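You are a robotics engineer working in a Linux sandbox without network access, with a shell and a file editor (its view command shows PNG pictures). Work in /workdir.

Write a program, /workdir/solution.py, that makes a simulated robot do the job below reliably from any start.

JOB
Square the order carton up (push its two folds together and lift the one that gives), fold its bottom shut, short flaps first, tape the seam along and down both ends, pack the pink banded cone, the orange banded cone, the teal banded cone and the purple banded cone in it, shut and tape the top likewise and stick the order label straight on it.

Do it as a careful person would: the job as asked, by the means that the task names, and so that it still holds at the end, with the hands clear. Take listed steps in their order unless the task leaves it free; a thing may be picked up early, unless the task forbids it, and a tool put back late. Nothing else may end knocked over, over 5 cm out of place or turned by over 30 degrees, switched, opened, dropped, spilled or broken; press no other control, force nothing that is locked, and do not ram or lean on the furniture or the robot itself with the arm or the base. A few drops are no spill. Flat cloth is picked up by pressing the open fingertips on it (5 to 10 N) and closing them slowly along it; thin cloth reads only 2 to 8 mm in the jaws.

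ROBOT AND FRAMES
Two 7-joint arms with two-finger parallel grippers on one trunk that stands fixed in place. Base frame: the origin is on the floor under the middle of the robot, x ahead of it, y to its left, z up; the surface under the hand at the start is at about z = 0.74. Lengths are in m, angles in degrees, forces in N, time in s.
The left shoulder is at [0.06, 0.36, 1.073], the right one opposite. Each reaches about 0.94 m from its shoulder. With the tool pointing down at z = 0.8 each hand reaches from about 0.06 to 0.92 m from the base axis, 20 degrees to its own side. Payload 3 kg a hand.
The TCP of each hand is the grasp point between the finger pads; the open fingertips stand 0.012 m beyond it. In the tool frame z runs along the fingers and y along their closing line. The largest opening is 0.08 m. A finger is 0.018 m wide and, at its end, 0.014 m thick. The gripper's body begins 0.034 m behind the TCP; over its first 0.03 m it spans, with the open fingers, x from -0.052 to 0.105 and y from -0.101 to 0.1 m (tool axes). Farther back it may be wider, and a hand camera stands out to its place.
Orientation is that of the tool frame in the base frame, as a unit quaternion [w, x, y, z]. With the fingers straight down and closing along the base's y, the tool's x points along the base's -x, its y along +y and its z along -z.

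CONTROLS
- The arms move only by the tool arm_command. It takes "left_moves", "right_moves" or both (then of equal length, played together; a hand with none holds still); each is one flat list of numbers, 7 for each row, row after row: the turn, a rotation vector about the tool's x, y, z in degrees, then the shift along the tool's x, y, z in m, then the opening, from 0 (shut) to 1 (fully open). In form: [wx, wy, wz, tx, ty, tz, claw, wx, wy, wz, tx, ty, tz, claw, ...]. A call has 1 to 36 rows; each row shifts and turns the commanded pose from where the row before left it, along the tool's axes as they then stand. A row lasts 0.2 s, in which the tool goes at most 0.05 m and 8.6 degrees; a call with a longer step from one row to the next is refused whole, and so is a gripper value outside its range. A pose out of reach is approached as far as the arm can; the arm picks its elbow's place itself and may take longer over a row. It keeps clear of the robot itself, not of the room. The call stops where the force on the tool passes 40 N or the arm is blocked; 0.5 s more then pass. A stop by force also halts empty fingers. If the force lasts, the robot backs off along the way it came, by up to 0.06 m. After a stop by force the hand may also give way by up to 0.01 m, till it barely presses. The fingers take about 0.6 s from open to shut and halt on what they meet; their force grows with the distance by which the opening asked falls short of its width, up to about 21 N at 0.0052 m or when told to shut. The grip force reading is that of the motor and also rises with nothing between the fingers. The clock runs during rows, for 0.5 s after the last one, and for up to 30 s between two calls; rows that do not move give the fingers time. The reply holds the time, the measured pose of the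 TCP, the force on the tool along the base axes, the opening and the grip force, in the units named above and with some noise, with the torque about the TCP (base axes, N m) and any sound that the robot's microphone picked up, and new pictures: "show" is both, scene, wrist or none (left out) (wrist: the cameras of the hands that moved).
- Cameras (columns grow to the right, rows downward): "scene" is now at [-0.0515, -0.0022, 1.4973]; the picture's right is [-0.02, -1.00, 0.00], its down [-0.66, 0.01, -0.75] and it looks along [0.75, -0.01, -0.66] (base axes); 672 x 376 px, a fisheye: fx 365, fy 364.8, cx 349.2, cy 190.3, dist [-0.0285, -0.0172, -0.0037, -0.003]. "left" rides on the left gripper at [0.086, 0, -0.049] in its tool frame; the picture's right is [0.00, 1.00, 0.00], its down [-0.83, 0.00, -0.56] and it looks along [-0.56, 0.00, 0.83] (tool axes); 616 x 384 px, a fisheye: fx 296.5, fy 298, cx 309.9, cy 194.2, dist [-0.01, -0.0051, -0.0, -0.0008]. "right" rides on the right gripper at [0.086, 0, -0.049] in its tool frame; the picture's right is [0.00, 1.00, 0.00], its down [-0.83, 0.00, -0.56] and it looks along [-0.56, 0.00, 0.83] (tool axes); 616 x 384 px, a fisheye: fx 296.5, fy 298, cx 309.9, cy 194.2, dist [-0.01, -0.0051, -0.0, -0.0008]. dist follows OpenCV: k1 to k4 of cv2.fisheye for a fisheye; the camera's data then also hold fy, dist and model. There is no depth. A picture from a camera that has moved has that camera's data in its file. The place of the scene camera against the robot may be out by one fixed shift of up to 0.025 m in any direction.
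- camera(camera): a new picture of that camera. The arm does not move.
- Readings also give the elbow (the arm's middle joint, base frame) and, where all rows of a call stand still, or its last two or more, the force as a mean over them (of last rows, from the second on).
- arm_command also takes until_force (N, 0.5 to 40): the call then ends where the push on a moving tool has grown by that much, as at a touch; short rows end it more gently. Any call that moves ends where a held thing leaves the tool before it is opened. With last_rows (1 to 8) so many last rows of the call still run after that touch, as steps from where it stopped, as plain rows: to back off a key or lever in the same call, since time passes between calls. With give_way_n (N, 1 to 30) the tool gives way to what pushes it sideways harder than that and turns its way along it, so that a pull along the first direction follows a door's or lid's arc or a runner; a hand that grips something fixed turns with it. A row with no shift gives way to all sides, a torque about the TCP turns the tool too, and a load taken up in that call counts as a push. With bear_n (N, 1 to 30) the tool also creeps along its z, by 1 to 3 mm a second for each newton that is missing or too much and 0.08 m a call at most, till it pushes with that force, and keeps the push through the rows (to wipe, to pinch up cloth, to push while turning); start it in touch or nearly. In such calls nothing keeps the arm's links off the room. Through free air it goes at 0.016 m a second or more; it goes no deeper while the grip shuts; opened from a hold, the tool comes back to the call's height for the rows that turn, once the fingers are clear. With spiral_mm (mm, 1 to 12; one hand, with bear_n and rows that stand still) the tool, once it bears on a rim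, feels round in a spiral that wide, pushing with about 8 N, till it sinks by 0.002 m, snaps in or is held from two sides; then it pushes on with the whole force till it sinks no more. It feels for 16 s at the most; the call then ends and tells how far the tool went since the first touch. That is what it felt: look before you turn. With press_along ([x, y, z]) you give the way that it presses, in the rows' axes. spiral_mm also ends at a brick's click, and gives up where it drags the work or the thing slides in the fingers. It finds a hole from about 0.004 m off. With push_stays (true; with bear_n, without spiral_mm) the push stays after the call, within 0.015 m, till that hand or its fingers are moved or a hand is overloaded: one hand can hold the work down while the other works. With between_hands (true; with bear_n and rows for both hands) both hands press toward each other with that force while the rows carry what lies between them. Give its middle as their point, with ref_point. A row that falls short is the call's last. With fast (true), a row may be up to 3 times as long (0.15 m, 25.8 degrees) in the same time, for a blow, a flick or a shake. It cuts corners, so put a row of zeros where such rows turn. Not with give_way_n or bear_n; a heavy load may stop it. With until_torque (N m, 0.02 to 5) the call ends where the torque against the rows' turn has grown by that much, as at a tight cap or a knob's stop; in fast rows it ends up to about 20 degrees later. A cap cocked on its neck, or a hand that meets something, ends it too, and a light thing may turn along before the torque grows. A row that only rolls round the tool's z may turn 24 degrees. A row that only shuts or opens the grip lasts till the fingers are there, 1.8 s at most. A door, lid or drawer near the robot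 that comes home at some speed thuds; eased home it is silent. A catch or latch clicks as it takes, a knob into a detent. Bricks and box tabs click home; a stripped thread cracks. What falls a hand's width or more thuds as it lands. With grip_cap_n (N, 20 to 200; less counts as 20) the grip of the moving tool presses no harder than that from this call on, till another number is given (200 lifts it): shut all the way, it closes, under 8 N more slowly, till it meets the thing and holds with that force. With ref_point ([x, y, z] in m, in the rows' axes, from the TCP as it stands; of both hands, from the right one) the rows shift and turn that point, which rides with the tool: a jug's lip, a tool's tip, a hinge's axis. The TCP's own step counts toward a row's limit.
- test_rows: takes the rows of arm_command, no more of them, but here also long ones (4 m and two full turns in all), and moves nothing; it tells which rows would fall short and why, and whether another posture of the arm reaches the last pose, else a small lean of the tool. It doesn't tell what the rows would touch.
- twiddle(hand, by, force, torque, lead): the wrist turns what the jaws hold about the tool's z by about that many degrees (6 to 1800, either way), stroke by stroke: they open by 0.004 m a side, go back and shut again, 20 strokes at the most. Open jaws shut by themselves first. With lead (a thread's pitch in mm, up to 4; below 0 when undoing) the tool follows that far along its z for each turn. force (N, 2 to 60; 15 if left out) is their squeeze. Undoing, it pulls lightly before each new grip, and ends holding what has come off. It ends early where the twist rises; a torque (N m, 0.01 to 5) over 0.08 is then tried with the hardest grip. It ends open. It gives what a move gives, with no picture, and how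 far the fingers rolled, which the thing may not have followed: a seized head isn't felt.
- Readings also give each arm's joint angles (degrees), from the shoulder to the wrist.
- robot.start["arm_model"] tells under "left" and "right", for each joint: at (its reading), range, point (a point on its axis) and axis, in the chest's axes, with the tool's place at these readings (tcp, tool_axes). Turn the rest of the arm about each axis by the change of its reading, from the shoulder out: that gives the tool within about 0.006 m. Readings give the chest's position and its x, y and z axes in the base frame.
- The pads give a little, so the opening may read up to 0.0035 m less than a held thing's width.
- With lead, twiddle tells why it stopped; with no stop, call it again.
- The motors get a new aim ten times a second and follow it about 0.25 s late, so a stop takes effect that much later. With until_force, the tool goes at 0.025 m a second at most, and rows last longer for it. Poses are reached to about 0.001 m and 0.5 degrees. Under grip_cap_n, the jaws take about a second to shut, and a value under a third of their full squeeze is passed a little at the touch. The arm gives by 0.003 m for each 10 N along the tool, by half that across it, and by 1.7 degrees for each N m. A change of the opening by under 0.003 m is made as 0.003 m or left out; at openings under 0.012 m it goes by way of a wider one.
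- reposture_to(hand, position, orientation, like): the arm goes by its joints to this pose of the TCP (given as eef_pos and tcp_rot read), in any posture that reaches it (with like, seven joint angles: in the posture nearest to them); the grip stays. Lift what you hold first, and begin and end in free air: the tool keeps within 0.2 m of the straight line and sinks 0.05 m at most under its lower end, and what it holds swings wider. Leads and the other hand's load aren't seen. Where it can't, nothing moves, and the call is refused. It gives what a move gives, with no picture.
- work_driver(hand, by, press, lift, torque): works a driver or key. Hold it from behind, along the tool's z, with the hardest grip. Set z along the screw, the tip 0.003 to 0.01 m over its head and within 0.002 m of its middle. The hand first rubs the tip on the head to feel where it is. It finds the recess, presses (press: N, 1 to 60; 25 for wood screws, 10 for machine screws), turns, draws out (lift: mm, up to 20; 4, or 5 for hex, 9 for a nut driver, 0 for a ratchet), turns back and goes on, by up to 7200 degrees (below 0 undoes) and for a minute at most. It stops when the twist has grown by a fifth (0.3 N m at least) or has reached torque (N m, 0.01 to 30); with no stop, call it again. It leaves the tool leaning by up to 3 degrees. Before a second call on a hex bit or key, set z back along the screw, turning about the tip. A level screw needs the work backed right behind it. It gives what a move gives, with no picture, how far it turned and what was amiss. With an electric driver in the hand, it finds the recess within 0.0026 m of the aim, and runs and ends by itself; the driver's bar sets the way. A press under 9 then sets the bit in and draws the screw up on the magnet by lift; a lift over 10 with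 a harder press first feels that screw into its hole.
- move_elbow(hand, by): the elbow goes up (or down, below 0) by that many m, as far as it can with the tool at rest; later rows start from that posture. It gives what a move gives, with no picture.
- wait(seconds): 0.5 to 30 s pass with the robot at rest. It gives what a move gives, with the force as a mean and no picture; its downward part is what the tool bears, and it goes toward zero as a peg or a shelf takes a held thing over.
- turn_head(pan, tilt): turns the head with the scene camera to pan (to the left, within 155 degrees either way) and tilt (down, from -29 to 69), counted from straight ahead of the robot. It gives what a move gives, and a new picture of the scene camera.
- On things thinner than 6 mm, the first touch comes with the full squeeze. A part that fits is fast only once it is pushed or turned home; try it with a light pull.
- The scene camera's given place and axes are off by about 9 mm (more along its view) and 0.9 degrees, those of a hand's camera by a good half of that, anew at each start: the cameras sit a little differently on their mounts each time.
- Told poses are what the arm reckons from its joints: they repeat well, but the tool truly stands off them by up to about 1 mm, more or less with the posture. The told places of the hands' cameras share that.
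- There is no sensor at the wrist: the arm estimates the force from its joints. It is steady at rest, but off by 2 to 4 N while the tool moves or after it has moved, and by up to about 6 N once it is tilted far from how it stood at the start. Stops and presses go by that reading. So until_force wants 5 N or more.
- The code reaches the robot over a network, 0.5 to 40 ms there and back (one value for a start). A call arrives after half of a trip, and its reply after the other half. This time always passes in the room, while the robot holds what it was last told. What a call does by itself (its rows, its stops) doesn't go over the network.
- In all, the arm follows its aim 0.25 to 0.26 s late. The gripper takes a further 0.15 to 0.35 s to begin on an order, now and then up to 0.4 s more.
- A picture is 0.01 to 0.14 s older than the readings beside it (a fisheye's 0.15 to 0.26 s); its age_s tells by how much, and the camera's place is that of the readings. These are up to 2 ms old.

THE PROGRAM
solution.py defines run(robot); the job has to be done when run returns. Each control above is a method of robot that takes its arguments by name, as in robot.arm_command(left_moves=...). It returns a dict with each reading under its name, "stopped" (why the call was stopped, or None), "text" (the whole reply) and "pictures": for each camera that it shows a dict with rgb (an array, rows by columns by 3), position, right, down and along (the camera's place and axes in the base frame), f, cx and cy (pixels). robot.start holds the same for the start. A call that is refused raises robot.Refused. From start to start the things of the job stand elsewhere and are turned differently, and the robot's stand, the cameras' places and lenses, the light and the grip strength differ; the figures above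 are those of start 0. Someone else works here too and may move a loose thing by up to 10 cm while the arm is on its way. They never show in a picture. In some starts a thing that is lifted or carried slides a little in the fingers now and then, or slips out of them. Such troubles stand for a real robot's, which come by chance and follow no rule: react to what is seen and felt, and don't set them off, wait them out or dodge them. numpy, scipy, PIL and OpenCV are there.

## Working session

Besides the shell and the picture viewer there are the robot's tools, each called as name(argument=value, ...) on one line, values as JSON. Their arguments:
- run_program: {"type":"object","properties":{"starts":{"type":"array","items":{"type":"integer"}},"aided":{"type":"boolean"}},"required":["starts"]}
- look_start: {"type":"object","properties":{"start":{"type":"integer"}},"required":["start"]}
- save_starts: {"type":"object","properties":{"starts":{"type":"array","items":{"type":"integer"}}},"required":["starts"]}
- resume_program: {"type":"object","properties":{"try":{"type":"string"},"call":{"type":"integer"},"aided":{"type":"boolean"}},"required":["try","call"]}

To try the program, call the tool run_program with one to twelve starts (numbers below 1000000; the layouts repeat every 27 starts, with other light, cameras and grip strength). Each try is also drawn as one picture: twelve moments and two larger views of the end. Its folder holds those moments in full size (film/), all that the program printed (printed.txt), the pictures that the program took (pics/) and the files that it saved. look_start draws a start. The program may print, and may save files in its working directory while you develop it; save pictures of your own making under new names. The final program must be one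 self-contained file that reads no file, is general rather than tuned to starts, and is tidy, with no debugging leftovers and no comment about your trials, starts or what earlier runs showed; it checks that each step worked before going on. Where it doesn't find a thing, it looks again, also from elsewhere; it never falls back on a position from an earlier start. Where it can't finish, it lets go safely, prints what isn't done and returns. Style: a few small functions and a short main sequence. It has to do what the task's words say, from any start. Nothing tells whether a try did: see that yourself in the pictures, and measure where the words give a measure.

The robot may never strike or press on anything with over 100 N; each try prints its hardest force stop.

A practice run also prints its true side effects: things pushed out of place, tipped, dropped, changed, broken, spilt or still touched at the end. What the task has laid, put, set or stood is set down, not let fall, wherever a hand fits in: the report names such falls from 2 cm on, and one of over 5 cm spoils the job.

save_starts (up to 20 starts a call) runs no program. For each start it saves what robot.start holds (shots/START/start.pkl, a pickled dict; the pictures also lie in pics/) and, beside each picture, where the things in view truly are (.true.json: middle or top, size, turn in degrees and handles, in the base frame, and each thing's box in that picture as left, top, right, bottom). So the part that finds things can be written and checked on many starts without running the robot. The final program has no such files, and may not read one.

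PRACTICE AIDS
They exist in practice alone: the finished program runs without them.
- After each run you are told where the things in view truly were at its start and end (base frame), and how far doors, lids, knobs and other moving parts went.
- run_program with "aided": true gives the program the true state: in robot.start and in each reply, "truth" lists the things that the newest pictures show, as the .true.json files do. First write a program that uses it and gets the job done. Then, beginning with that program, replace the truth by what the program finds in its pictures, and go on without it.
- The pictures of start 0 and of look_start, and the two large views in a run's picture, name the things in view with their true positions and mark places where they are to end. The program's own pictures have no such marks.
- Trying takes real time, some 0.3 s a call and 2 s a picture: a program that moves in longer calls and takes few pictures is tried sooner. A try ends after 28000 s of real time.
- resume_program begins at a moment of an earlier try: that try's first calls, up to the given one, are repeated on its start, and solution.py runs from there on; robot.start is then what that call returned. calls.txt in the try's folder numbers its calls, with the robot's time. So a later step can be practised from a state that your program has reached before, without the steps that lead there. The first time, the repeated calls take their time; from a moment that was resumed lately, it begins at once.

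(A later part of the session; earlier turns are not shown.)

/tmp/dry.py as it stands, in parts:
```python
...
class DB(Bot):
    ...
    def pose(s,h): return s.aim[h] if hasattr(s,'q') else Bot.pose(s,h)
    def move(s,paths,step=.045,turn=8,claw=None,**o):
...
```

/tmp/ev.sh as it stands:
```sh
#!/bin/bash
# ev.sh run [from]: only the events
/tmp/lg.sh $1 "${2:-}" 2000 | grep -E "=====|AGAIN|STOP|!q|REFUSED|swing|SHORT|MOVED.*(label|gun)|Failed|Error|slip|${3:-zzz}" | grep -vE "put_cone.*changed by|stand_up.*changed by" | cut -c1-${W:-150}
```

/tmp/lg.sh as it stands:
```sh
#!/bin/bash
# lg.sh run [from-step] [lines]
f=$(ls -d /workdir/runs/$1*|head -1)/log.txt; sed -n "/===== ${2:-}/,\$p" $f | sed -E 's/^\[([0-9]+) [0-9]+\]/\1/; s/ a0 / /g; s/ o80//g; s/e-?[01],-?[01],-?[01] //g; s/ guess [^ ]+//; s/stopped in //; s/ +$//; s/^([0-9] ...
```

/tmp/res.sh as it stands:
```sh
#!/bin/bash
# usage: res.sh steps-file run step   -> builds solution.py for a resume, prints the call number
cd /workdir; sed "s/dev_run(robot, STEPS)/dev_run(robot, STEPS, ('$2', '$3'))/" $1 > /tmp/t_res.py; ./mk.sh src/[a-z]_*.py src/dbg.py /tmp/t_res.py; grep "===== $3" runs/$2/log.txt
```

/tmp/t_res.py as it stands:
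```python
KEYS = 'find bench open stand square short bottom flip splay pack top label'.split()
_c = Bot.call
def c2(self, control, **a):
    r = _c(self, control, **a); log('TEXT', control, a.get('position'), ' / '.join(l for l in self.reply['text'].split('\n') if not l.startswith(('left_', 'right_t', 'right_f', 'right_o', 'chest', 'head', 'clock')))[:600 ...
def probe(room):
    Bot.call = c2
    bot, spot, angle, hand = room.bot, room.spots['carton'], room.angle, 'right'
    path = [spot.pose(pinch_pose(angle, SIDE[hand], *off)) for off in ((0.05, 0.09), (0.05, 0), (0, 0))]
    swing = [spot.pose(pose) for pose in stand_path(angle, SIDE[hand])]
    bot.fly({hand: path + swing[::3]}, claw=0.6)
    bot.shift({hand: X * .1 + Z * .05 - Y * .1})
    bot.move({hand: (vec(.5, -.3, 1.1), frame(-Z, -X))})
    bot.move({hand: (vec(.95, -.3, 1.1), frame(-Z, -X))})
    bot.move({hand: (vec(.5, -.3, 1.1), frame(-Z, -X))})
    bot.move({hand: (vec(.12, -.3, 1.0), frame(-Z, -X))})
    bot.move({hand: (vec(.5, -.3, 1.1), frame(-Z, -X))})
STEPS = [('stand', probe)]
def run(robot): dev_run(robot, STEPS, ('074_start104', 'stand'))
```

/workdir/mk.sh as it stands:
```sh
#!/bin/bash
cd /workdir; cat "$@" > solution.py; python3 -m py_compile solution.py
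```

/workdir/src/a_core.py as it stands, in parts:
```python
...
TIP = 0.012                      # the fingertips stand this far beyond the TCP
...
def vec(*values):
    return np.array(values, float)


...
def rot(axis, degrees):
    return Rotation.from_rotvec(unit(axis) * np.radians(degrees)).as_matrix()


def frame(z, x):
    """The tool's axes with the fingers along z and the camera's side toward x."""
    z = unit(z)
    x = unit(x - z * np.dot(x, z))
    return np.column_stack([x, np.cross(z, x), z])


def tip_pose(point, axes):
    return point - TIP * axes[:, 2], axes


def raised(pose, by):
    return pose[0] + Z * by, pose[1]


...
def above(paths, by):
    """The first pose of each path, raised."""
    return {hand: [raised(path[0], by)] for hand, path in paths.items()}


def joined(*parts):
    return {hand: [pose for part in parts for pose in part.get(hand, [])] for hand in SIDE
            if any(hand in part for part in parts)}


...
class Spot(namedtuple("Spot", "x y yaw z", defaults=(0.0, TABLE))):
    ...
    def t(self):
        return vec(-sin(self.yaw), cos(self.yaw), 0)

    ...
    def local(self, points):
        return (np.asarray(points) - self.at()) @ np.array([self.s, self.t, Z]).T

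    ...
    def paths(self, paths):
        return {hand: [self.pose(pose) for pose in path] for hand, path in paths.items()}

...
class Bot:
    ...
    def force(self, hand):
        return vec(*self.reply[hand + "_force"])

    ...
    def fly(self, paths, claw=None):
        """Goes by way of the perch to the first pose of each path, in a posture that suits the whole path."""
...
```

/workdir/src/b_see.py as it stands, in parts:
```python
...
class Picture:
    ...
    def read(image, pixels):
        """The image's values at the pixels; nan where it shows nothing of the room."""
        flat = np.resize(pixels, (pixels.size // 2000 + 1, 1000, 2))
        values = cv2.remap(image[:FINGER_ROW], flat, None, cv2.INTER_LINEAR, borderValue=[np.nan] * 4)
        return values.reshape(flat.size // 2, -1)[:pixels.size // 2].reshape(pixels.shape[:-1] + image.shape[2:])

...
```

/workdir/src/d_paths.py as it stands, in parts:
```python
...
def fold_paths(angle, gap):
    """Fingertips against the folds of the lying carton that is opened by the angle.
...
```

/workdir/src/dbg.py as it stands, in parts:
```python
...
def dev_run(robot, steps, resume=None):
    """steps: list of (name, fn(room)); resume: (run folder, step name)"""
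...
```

```bash
cd /workdir; echo 131; /tmp/lg.sh 076_start131 open 100 | grep -vE "slide_flat|MOVED|press \|" | cut -c1-160 | head -22; echo 115; /tmp/lg.sh 076_start115 open 200 | grep -E "fit|STOP|AGAIN|stand_up|SHORT" | cut -c1-150 | tail -22; echo 130; /tmp/ev.sh 076_start130 open; echo 123; /tmp/ev.sh 076_start123 open
```

```text
131
===== open after call 71
AGAIN the flat carton could not be slid into the open
102 open_out | l 562,246,758 F-1,-3,1 | r 404,-125,768 F2,3,0
103 open_out | l 563,246,753 e1,-1,3 F0,-2,7 | r 404,-125,761 F1,3,-1
104 open_out | l 560,239,753 e2,1,3 F2,2,8 o79 | r 408,-116,761 F-1,1,-1
108 open_out | l 557,235,753 e3,7,1 a1 F5,13,3 o79 | r 412,-106,799 e-2,-5,0 a1 F-5,-11,1
109 open_out | l 557,237,754 e3,6,2 a1 F0,0,2 | r 436,-51,882 e-12,-29,-6 F0,-1,0 !q21,9,18,140,-5,32,-24 STOP row 30 (left hand): the force on the tool passed 
110 open_out | l 565,255,774 F0,-1,0 | r 429,-69,902 F2,3,0
  fit open_out/look [15, 16] card 483,65,-23.4 a27 c0.99 s0.58 true 511,60,67.0 bw=156 lw=24 rw=24
===== stand after call 118
  plan stand_up 426,-60,10.0 cost 0.47 here 17.07
  plan stand_up 502,24,-16.3 cost 0.31 here 0.67
122 stand_up | r 371,98,820 F1,3,-1 o48
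123 stand_up | r 370,98,820 a1 F2,3,2 o11
124 stand_up | r 339,126,938 F0,3,0 o48
  fit stand_up/look [17, 18] card 493,59,-22.7 a27 c0.99 s0.58 true 495,65,68.3 btf=-2 bw=154 lw=26 rw=26
AGAIN the opened carton could not be taken
136 stand_up | r 380,91,819 F-1,4,1 o48
137 stand_up | r 380,91,820 a1 F0,3,3 o10
138 stand_up | r 349,119,937 F1,2,0 o48
  fit stand_up/look [19, 20] card 494,60,-22.2 a27 c1.00 s0.58 true 496,65,68.3 btf=-2 bw=155 lw=25 rw=25
AGAIN the opened carton could not be taken
115
  fit slide_flat/look [19, 20] card 615,-123,-11.3 a90 c0.99 s0.63 true ? bw=178 lw=2
124 open_out | l 655,73,753 e2,6,3 F2,0,1 | r 577,-313,760 e-1,-3,0 F0,0,-1 STOP row 3 (left hand): the force on the tool passed its limit a
  fit open_out/look [21, 22] card 615,-123,-11.4 a2 c0.99 s0.62 true ? bw=178 lw=2
AGAIN the carton would not open
  fit slide_flat/look [23, 24] card 615,-123,-11.3 a90 c0.99 s0.63 true ? bw=178 lw=2
148 open_out | l 655,73,753 e3,7,3 F1,0,0 | r 577,-314,761 e-1,-5,0 F0,2,0 STOP row 3 (left hand): the force on the tool passed its limit a
  fit open_out/look [25, 26] card 615,-123,-11.3 a3 c1.00 s0.63 true ? bw=178 lw=2
AGAIN the carton would not open
  fit slide_flat/look [27, 28] card 615,-123,-11.3 a90 c0.99 s0.63 true ? bw=178 lw=2
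  fit open_out/look [29, 30] card 613,-127,-11.2 a23 c1.00 s0.64 true 614,-122,79.0 bw=157 lw=23 rw=23
  plan stand_up 588,23,16.5 cost 0.92 here 150.87
  plan stand_up 607,12,-17.2 cost 0.22 here 1.71
192 stand_up | r 495,-122,810 F1,-1,-1 o48
193 stand_up | r 495,-122,811 a1 F0,-1,0 o3
194 stand_up | r 615,-146,1008 a1 F0,2,1 o3
195 stand_up | r 617,-15,1017 F-2,2,-4 o3
196 stand_up | r 617,-15,1007 e0,0,17 F-2,0,-2 o3 !q32,29,4,86,-12,76,-39 STOP row 1 (right hand): the force on the tool changed by as muc
197 stand_up | r 617,-15,1007 F-1,0,-2 o40
198 stand_up | r 617,-14,1067 F-1,0,-1 o40
  fit square_up/look [31, 32] card 629,9,78.0 a24 c0.41 s0.44 true 622,10,78.5 bbf=-7 bw=161 lw=19 rw=19
  fit square_up/look [31, 32, 33, 34] card 622,8,78.4 a20 c0.43 s0.45 true 622,10,78.5 bbf=-7 bw=161 lw=19 rw=19
  fit square_up/look [31, 32, 33, 34, 35, 36] card 627,4,78.7 a23 c0.44 s0.42 true 622,10,78.5 bbf=-7 bw=161 lw=19 rw=19
130
===== open after call 71
AGAIN the flat carton could not be slid into the open
106 open_out/press | l 625,125,753 e5,7,3 F-2,-1,0 | r 415,-190,761 e-3,-5,1 F2,0,0 STOP row 3 (left hand): the force on the tool passed its limit a
AGAIN the carton would not open
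130 open_out | l 632,133,753 e5,4,3 F1,1,0 | r 411,-194,760 e-2,-4,0 F2,0,0 STOP row 3 (left hand): the force on the tool passed its limit a
AGAIN the carton would not open
156 open_out/press | l 626,126,753 e8,12,3 a1 F16,22,3 !q18,41,4,110,4,30,-107 | r 416,-186,758 e-7,-11,-2 a1 F-16,-25,7
157 open_out/press | l 626,126,754 e9,14,4 a1 F17,24,4 !q18,41,4,110,4,30,-107 | r 417,-186,758 e-7,-12,-2 a1 F-18,-28,7
===== stand after call 169
===== square after call 179
AGAIN the carton would not stay square
===== short after call 206
AGAIN the short flaps would not stay folded
AGAIN the carton could not be brought to a good place
===== bottom after call 252
  slip -1.2 mm 1.4 deg grip 40.6
  slip 0.1 mm 1.2 deg grip 40.9
AGAIN the seam could not be taped
  slip -1.7 mm 0.5 deg grip 41.3
  slip -0.1 mm 1.3 deg grip 41.3
===== flip after call 411
420 transport | l 481,86,824 e-1,8,5 F0,0,0 | r 503,-95,824 e2,-9,6 F1,-3,4 STOP row 1 (right hand): the force on the tool changed by as muc
436 bring/carry | r 503,-106,920 F2,2,2 o3 STOP row 1 (right hand): the force on the tool changed by as muc
AGAIN the carton could not be brought to a good place
===== splay after call 445
===== pack after call 463
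===== top after call 515
AGAIN the short flaps would not stay folded
  slip -0.6 mm 1.3 deg grip 41.0
  slip 0.1 mm 1.7 deg grip 41.0
===== label after call 627
643 transport | l 499,113,831 e2,10,2 F0,-1,-2 | r 501,-70,831 e1,-8,3 F0,-3,4 STOP row 1 (right hand): the force on the tool changed by as muc
AGAIN the carton could not be brought to a good place
  MOVED stick_label/look pink banded cone [513.  67. 793.  -0.   7.] [508.  67. 793.  -0.   7.]
  MOVED stick_label/look orange banded cone [485.  37. 793.   0.   7.] [480.  37. 793.   0.   8.]
  MOVED stick_label/look teal banded cone [514.   3. 793.   0.   7.] [508.   2. 793.   0.   7.]
  MOVED stick_label/look purple banded cone [487. -27. 793.  -0.   7.] [481. -28. 793.  -0.   7.]
  MOVED stick_label/look order label [ 642. -220.  815. -114.    0.] [499. -19. 865. -90.   0.]
===== end after call 689
123
===== open after call 71
AGAIN the flat carton could not be slid into the open
109 open_out/press | l 646,154,754 e9,12,4 a1 F20,22,0 !q16,42,3,107,5,33,-117 | r 397,-127,757 e-8,-9,-3 a2 F-20,-23,4
===== stand after call 121
===== square after call 131
AGAIN the carton would not stay square
===== short after call 166
AGAIN the short flaps would not stay folded
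AGAIN the carton could not be brought to a good place
===== bottom after call 212
  slip -1.0 mm 1.3 deg grip 27.9
  slip 0.9 mm 1.7 deg grip 27.1
===== flip after call 309
318 transport | l 514,124,824 e3,9,6 F1,4,0 | r 502,-59,825 e2,-9,6 F1,-3,1 STOP row 1 (right hand): the force on the tool changed by as muc
AGAIN the carton could not be brought to a good place
===== splay after call 343
===== pack after call 361
===== top after call 413
AGAIN the short flaps would not stay folded
  slip 0.3 mm 1.6 deg grip 27.0
  slip 1.2 mm 1.9 deg grip 26.5
===== label after call 524
540 transport | l 495,162,832 e2,10,3 F2,3,1 | r 488,-22,831 e2,-8,3 F2,-4,0 STOP row 1 (right hand): the force on the tool changed by as muc
AGAIN the carton could not be brought to a good place
  MOVED stick_label/look order label [ 612. -196.  815. -113.    0.] [493.  33. 865. -92.   0.]
===== end after call 586
```

```bash
cd /workdir; cat > /tmp/t2.py <<'E'
def wall(room):
    rep = room.bot.robot.camera(camera='scene'); NCALL[0] += 1; T = {t['name']: t for t in rep.get('truth') or [] if isinstance(t, dict)}
    return ' '.join('%s=%.1f@%.1f' % (n[13:18], t['now'], t['centre'][2] * 1000 - 740) for n, t in T.items() if 'wall' in n and 'now' in t)
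def state(room, tag):
    bot, spot = room.bot, room.spots['carton']
    L = lambda h: ','.join('%.1f' % v for v in spot.local(bot.pose(h)[0] + TIP * bot.pose(h)[1][:, 2])[1:] * 1000) + ' F' + ','.join('%.0f' % v for v in bot.force(h) @ np.c_[spot.s, spot.t, Z])
    print(tag, L('left'), '|', L('right'), wall(room), bot.reply['stopped'] or '', file=OUT, flush=True)
OUT = open('out.txt', 'w')
def probe(room):
    bot, spot, angle = room.bot, room.spots['carton'], 2
    ready, touch = spot.paths(fold_paths(angle, 0.01)), spot.paths(fold_paths(angle, 0))
    bot.fly(joined(above(ready, 0.12), ready, spot.paths(fold_paths(85, 0))), claw=1)
    for dl, dr in ((0, 0), (0.003, 0), (0.003, 0.002)):
        def P(a, g):
            p = spot.paths(fold_paths(a, g)); return {'left': [raised(p['left'][0], dl)], 'right': [raised(p['right'][0], dr)]}
        bot.move(above(P(2, .01), 0.008), step=0.03); bot.move(P(2, .01), step=0.001); state(room, 'ready %s %s' % (dl, dr))
        for g in (0, -.004, -.008, -.011):
            ok = bot.move(P(2, g), step=.004); state(room, 'g%.0f' % (g * 1000))
            if not ok: break
        else:
            for a in (2.7, 3.5, 4.5, 6, 8):
                ok = bot.move(P(a, -.011), step=.002); state(room, 'a%.1f' % a)
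                if not ok: break
            bot.move(P(2, -.005), step=.002); state(room, 'back')
        bot.move(P(2, .01), step=.004); state(room, 'off')
STEPS = [('open', slide_flat), ('probe', probe)]
def run(robot): dev_run(robot, STEPS)
E
/tmp/res.sh /tmp/t2.py 076_start119 open
```

```text
===== open after call 71
```

resume_program(try="076_start119", call=71, aided=true)

```text
start 119: the program ran to its end; ended at 216 s after 88 calls; force stops 1, the hardest at 40 N; side effects: none; picture: runs/077_start119/film.png
truly, at the start (base frame, m): pink banded cone middle [0.427, -0.252, 0.787], turned 176.0 degrees; order carton inside top [0.495, 0.058, 0.819], turned -60.0 degrees; orange banded cone middle [0.565, -0.37, 0.787], turned -93.0 degrees; teal banded cone middle [0.516, -0.248, 0.787], turned 4.0 degrees; purple banded cone middle [0.46, -0.337, 0.787], turned -170.0 degrees; order label middle [0.713, -0.316, 0.815], turned -71.0 degrees; order carton left bottom flap middle [0.445, 0.064, 0.748], turned to 0.0 degrees (shut 90.0, open 0.0); order carton front bottom flap middle [0.457, 0.036, 0.742], turned to -0.0 degrees (shut 90.0, open 0.0); order carton back bottom flap middle [0.532, -0.094, 0.751], turned to 0.0 degrees (shut 90.0, open 0.0); order carton left wall middle [0.528, 0.112, 0.748], turned to 2.0 degrees (shut 90.0, open 0.0); order carton back wall middle [0.617, -0.044, 0.751], turned to 178.0 degrees (shut 90.0, open 0.0); order carton right bottom flap middle [0.55, -0.118, 0.744], turned to -0.0 degrees (shut 90.0, open 0.0); order carton left top flap middle [0.61, 0.159, 0.748], turned to 0.0 degrees (shut 90.0, open 0.0); order carton front top flap middle [0.629, 0.135, 0.742], turned to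 -0.0 degrees (shut 90.0, open 0.0); order carton back top flap middle [0.703, 0.005, 0.751], turned to 0.0 degrees (shut 90.0, open 0.0); red tape gun middle [0.617, 0.289, 0.769], turned 0.0 degrees
truly, at the end (base frame, m): pink banded cone middle [0.625, -0.47, 0.787], turned 177.0 degrees; order carton inside top [0.495, -0.016, 0.818], turned -108.0 degrees; orange banded cone middle [0.445, -0.547, 0.787], turned -92.0 degrees; teal banded cone middle [0.554, -0.569, 0.787], turned 3.0 degrees; purple banded cone middle [0.514, -0.47, 0.787], turned -171.0 degrees; order label middle [0.713, -0.316, 0.815], turned -71.0 degrees; order carton right wall middle [0.492, -0.204, 0.744], turned to 2.0 degrees (shut 90.0, open 0.0); order carton left wall middle [0.556, -0.004, 0.748], turned to 2.0 degrees (shut 90.0, open 0.0); order carton back wall middle [0.501, -0.175, 0.751], turned to 178.0 degrees (shut 90.0, open 0.0); order carton right top flap middle [0.582, -0.233, 0.744], turned to 0.0 degrees (shut 90.0, open 0.0); order carton left top flap middle [0.647, -0.033, 0.748], turned to 0.0 degrees (shut 90.0, open 0.0); order carton right bottom flap middle [0.401, -0.175, 0.744], turned to -0.0 degrees (shut 90.0, open 0.0); order carton left bottom flap middle [0.466, 0.025, 0.748], turned to 0.0 degrees (shut 90.0, open 0.0); order carton back top flap middle [0.595, -0.206, 0.751], turned to 0.0 degrees (shut 90.0, open 0.0); order carton front top flap middle [0.641, -0.063, 0.742], turned to 0.1 degrees (shut 90.0, open 0.0); order carton back bottom flap middle [0.407, -0.145, 0.751], turned to 0.0 degrees (shut 90.0, open 0.0)
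truly, parts that move: order carton left bottom flap turns from 90 (shut) to 0 (open) degrees: 0 at the start, 0 to 0 on the way, 0 at the end; order carton front bottom flap turns from 90 (shut) to 0 (open) degrees: -0 at the start, -0 to 0.1 on the way, 0.1 at the end; order carton back bottom flap turns from 90 (shut) to 0 (open) degrees: 0 at the start, 0 to 0 on the way, 0 at the end; order carton left wall turns from 90 (shut) to 0 (open) degrees: 2 at the start, 2 to 2 on the way, 2 at the end; order carton back wall turns from 90 (shut) to 0 (open) degrees: 178 at the start, 178 to 178 on the way, 178 at the end; order carton right bottom flap turns from 90 (shut) to 0 (open) degrees: -0 at the start, -0 to -0 on the way, -0 at the end; order carton left top flap turns from 90 (shut) to 0 (open) degrees: 0 at the start, 0 to 0 on the way, 0 at the end; order carton front top flap turns from 90 (shut) to 0 (open) degrees: -0 at the start, -0 to 0.1 on the way, 0.1 at the end
```

```bash
cd /workdir; cat runs/077*/out.txt | cut -c1-260
```

```text
ready 0 0 202.3,1.4 F1,-2,6 | -202.5,8.4 F-2,-0,1 left =2.0@8.0 back =178.0@11.0 
g0 195.9,1.5 F-1,-2,0 | -192.5,8.8 F0,-1,0 left =2.0@8.0 back =178.0@11.0 stopped in row 3 (left hand): the force on the tool passed its limit at 40 N (the readings are from after the stop); the commanded pose is now the measured one
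off 199.5,1.5 F0,-6,6 | -202.3,8.7 F-0,1,1 left =2.0@8.0 back =178.0@11.0 
ready 0.003 0 202.9,1.2 F-2,-2,1 | -202.3,8.3 F-1,0,2 left =2.0@8.0 back =178.0@11.0 
g0 192.9,1.5 F2,-0,1 | -192.3,8.5 F-1,-1,0 left =2.0@8.0 back =178.0@11.0 
g-4 189.4,1.4 F-1,1,3 | -189.3,8.7 F0,-2,1 left =2.0@8.0 back =178.0@11.0 
g-8 189.5,1.3 F1,9,1 | -188.1,8.0 F-0,-11,2 left =2.0@9.0 back =178.0@11.0 
g-11 189.6,1.2 F1,13,0 | -187.7,7.0 F-1,-15,1 left =2.0@11.0 back =178.0@11.0 
a2.7 189.5,1.2 F1,13,0 | -187.7,8.6 F-0,-15,0 left =2.0@11.0 back =178.0@12.0 
a3.5 189.7,1.2 F-0,15,1 | -187.3,10.8 F-0,-16,0 left =2.0@12.0 back =178.0@14.0 
a4.5 189.8,1.2 F-0,15,0 | -187.1,13.5 F0,-17,-0 left =2.0@12.0 back =178.0@15.0 
a6.0 189.9,1.2 F-0,15,1 | -187.2,17.1 F1,-18,-1 left =2.0@13.0 back =178.0@18.0 
a8.0 190.0,1.2 F-0,15,1 | -187.0,22.4 F-0,-17,0 left =2.0@14.0 back =178.0@22.0 
back 189.3,1.4 F1,2,0 | -188.5,8.5 F-1,-3,2 left =2.0@11.0 back =178.0@12.0 
off 203.0,1.6 F1,-0,-2 | -202.2,8.6 F-1,0,1 left =2.0@8.0 back =178.0@11.0 
ready 0.003 0.002 202.8,1.5 F1,-0,0 | -202.7,10.7 F-0,-2,1 left =2.0@8.0 back =178.0@11.0 
g0 192.9,1.6 F1,-0,-0 | -193.1,9.9 F-1,-1,0 left =2.0@8.0 back =178.0@11.0 
g-4 189.5,1.5 F1,0,-1 | -189.3,9.9 F-2,-2,1 left =2.0@8.0 back =178.0@11.0 
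g-8 189.2,1.5 F2,9,-0 | -188.2,10.1 F-2,-10,1 left =2.0@8.0 back =178.0@11.0 
g-11 189.2,1.4 F1,14,-0 | -188.0,9.9 F-2,-15,2 left =2.0@8.0 back =178.0@11.0 
a2.7 189.5,1.4 F1,14,0 | -187.8,10.7 F-2,-16,-0 left =2.0@9.0 back =178.0@11.0 
a3.5 189.6,1.4 F1,14,0 | -187.3,13.1 F-2,-15,-0 left =2.0@9.0 back =178.0@13.0 
a4.5 189.7,1.4 F1,15,0 | -187.2,15.4 F-2,-15,-1 left =2.0@9.0 back =178.0@15.0 
a6.0 189.8,1.3 F0,15,0 | -186.8,19.8 F-1,-14,-1 left =2.0@10.0 back =178.0@18.0 
a8.0 189.5,1.3 F1,15,-2 | -187.3,24.8 F-1,-15,-1 left =2.0@11.0 back =178.0@21.0 
back 188.8,1.5 F0,2,-0 | -189.0,9.7 F-1,-3,1 left =2.0@8.0 back =178.0@11.0 
off 203.1,1.8 F-1,-2,0 | -203.1,10.4 F-1,-0,0 left =2.0@8.0 back =178.0@11.0 
```

```bash
cd /workdir; python3 - <<'E'
s=open('/tmp/t2.py').read()
a=s.index('def probe'); b=s.index('STEPS =')
s=s[:a]+'''def probe(room):
    bot, spot, angle = room.bot, room.spots['carton'], 2
    def tip(side, t, z, lean):
        axes = rot(X, lean) @ frame(-Z, Y * side)
        return [spot.pose(tip_pose(vec(0, side * t, z) + 0.009 * axes[:, 0], axes))]
    bot.fly(above(spot.paths(fold_paths(2, .01)), 0.12), claw=1)
    for ll, lr, zl, zr, up in ((-6, -8, .003, .007, .01), (-11, -8, .003, .007, .01), (-16, -8, .003, .007, .01), (-11, -14, .003, .005, .01), (-11, -8, .003, .007, .025)):
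        P = lambda g, u=0: {'left': tip(1, .183 + g, zl, ll), 'right': tip(-1, .183 + g, zr + u, lr)}
        bot.move(above(P(.01), 0.02), step=0.03); bot.move(P(.01), step=0.002); state(room, '== %s' % ((ll, lr, zl, zr, up),))
        bot.move(P(-.008), step=.004); bot.move(P(-.008, up), step=.003); state(room, 'lifted')
        for g in (-.011, -.013, -.0145, -.016, -.0175, -.019):
            ok = bot.move(P(g, up), step=.002); state(room, 'g%.1f' % (g * 1000))
            if not ok or LAST[0] > 3.5: break
        bot.move(P(-.005, up), step=.004); bot.move(P(-.005), step=.004); bot.move(P(.01), step=.004)
        bot.move(above(P(.01), 0.04), step=0.03)
        bot.move({'right': tip(-1, .1, .04, 0) + tip(-1, .1, .016, 0)}, step=.02); bot.move({'right': tip(-1, .1, .008, 0)}, step=.002); bot.move({'right': tip(-1, .1, .04, 0) + tip(-1, .193, .04, 0)}, step=.02)
'''+s[b:]
s=s.replace("    return ' '.join(","    LAST[0] = 180 - T['order carton back wall']['now'] if 'order carton back wall' in T else T['order carton left wall']['now']\n    return ' '.join(").replace("OUT = open","LAST = [0]; OUT = open").replace("bot.reply['stopped'] or ''","(bot.reply['stopped'] or '')[:30]")
open('/tmp/t2.py','w').write(s)
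E
/tmp/res.sh /tmp/t2.py 077_start119 probe; grep -c . runs/077*/calls.txt
```

```text
===== probe after call 98
159
```

```bash
cd /workdir; wc -l src/*.py; cat /tmp/t2.py; cat mk.sh
```

```text
  283 src/a_core.py
  291 src/b_see.py
  141 src/c_room.py
  155 src/d_paths.py
   90 src/dbg.py
  210 src/e_steps.py
  247 src/f_seal.py
   49 src/g_main.py
    3 src/t1.py
 1469 total
def wall(room):
    rep = room.bot.robot.camera(camera='scene'); NCALL[0] += 1; T = {t['name']: t for t in rep.get('truth') or [] if isinstance(t, dict)}
    LAST[0] = 180 - T['order carton back wall']['now'] if 'order carton back wall' in T else T['order carton left wall']['now']
    return ' '.join('%s=%.1f@%.1f' % (n[13:18], t['now'], t['centre'][2] * 1000 - 740) for n, t in T.items() if 'wall' in n and 'now' in t)
def state(room, tag):
    bot, spot = room.bot, room.spots['carton']
    L = lambda h: ','.join('%.1f' % v for v in spot.local(bot.pose(h)[0] + TIP * bot.pose(h)[1][:, 2])[1:] * 1000) + ' F' + ','.join('%.0f' % v for v in bot.force(h) @ np.c_[spot.s, spot.t, Z])
    print(tag, L('left'), '|', L('right'), wall(room), (bot.reply['stopped'] or '')[:30], file=OUT, flush=True)
LAST = [0]; OUT = open('out.txt', 'w')
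def probe(room):
    bot, spot, angle = room.bot, room.spots['carton'], 2
    def tip(side, t, z, lean):
        axes = rot(X, lean) @ frame(-Z, Y * side)
        return [spot.pose(tip_pose(vec(0, side * t, z) + 0.009 * axes[:, 0], axes))]
    bot.fly(above(spot.paths(fold_paths(2, .01)), 0.12), claw=1)
    for ll, lr, zl, zr, up in ((-6, -8, .003, .007, .01), (-11, -8, .003, .007, .01), (-16, -8, .003, .007, .01), (-11, -14, .003, .005, .01), (-11, -8, .003, .007, .025)):
        P = lambda g, u=0: {'left': tip(1, .183 + g, zl, ll), 'right': tip(-1, .183 + g, zr + u, lr)}
        bot.move(above(P(.01), 0.02), step=0.03); bot.move(P(.01), step=0.002); state(room, '== %s' % ((ll, lr, zl, zr, up),))
        bot.move(P(-.008), step=.004); bot.move(P(-.008, up), step=.003); state(room, 'lifted')
        for g in (-.011, -.013, -.0145, -.016, -.0175, -.019):
            ok = bot.move(P(g, up), step=.002); state(room, 'g%.1f' % (g * 1000))
            if not ok or LAST[0] > 3.5: break
        bot.move(P(-.005, up), step=.004); bot.move(P(-.005), step=.004); bot.move(P(.01), step=.004)
        bot.move(above(P(.01), 0.04), step=0.03)
        bot.move({'right': tip(-1, .1, .04, 0) + tip(-1, .1, .016, 0)}, step=.02); bot.move({'right': tip(-1, .1, .008, 0)}, step=.002); bot.move({'right': tip(-1, .1, .04, 0) + tip(-1, .193, .04, 0)}, step=.02)
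STEPS = [('open', slide_flat), ('probe', probe)]
def run(robot): dev_run(robot, STEPS)
#!/bin/bash
cd /workdir; cat "$@" > solution.py; python3 -m py_compile solution.py
```

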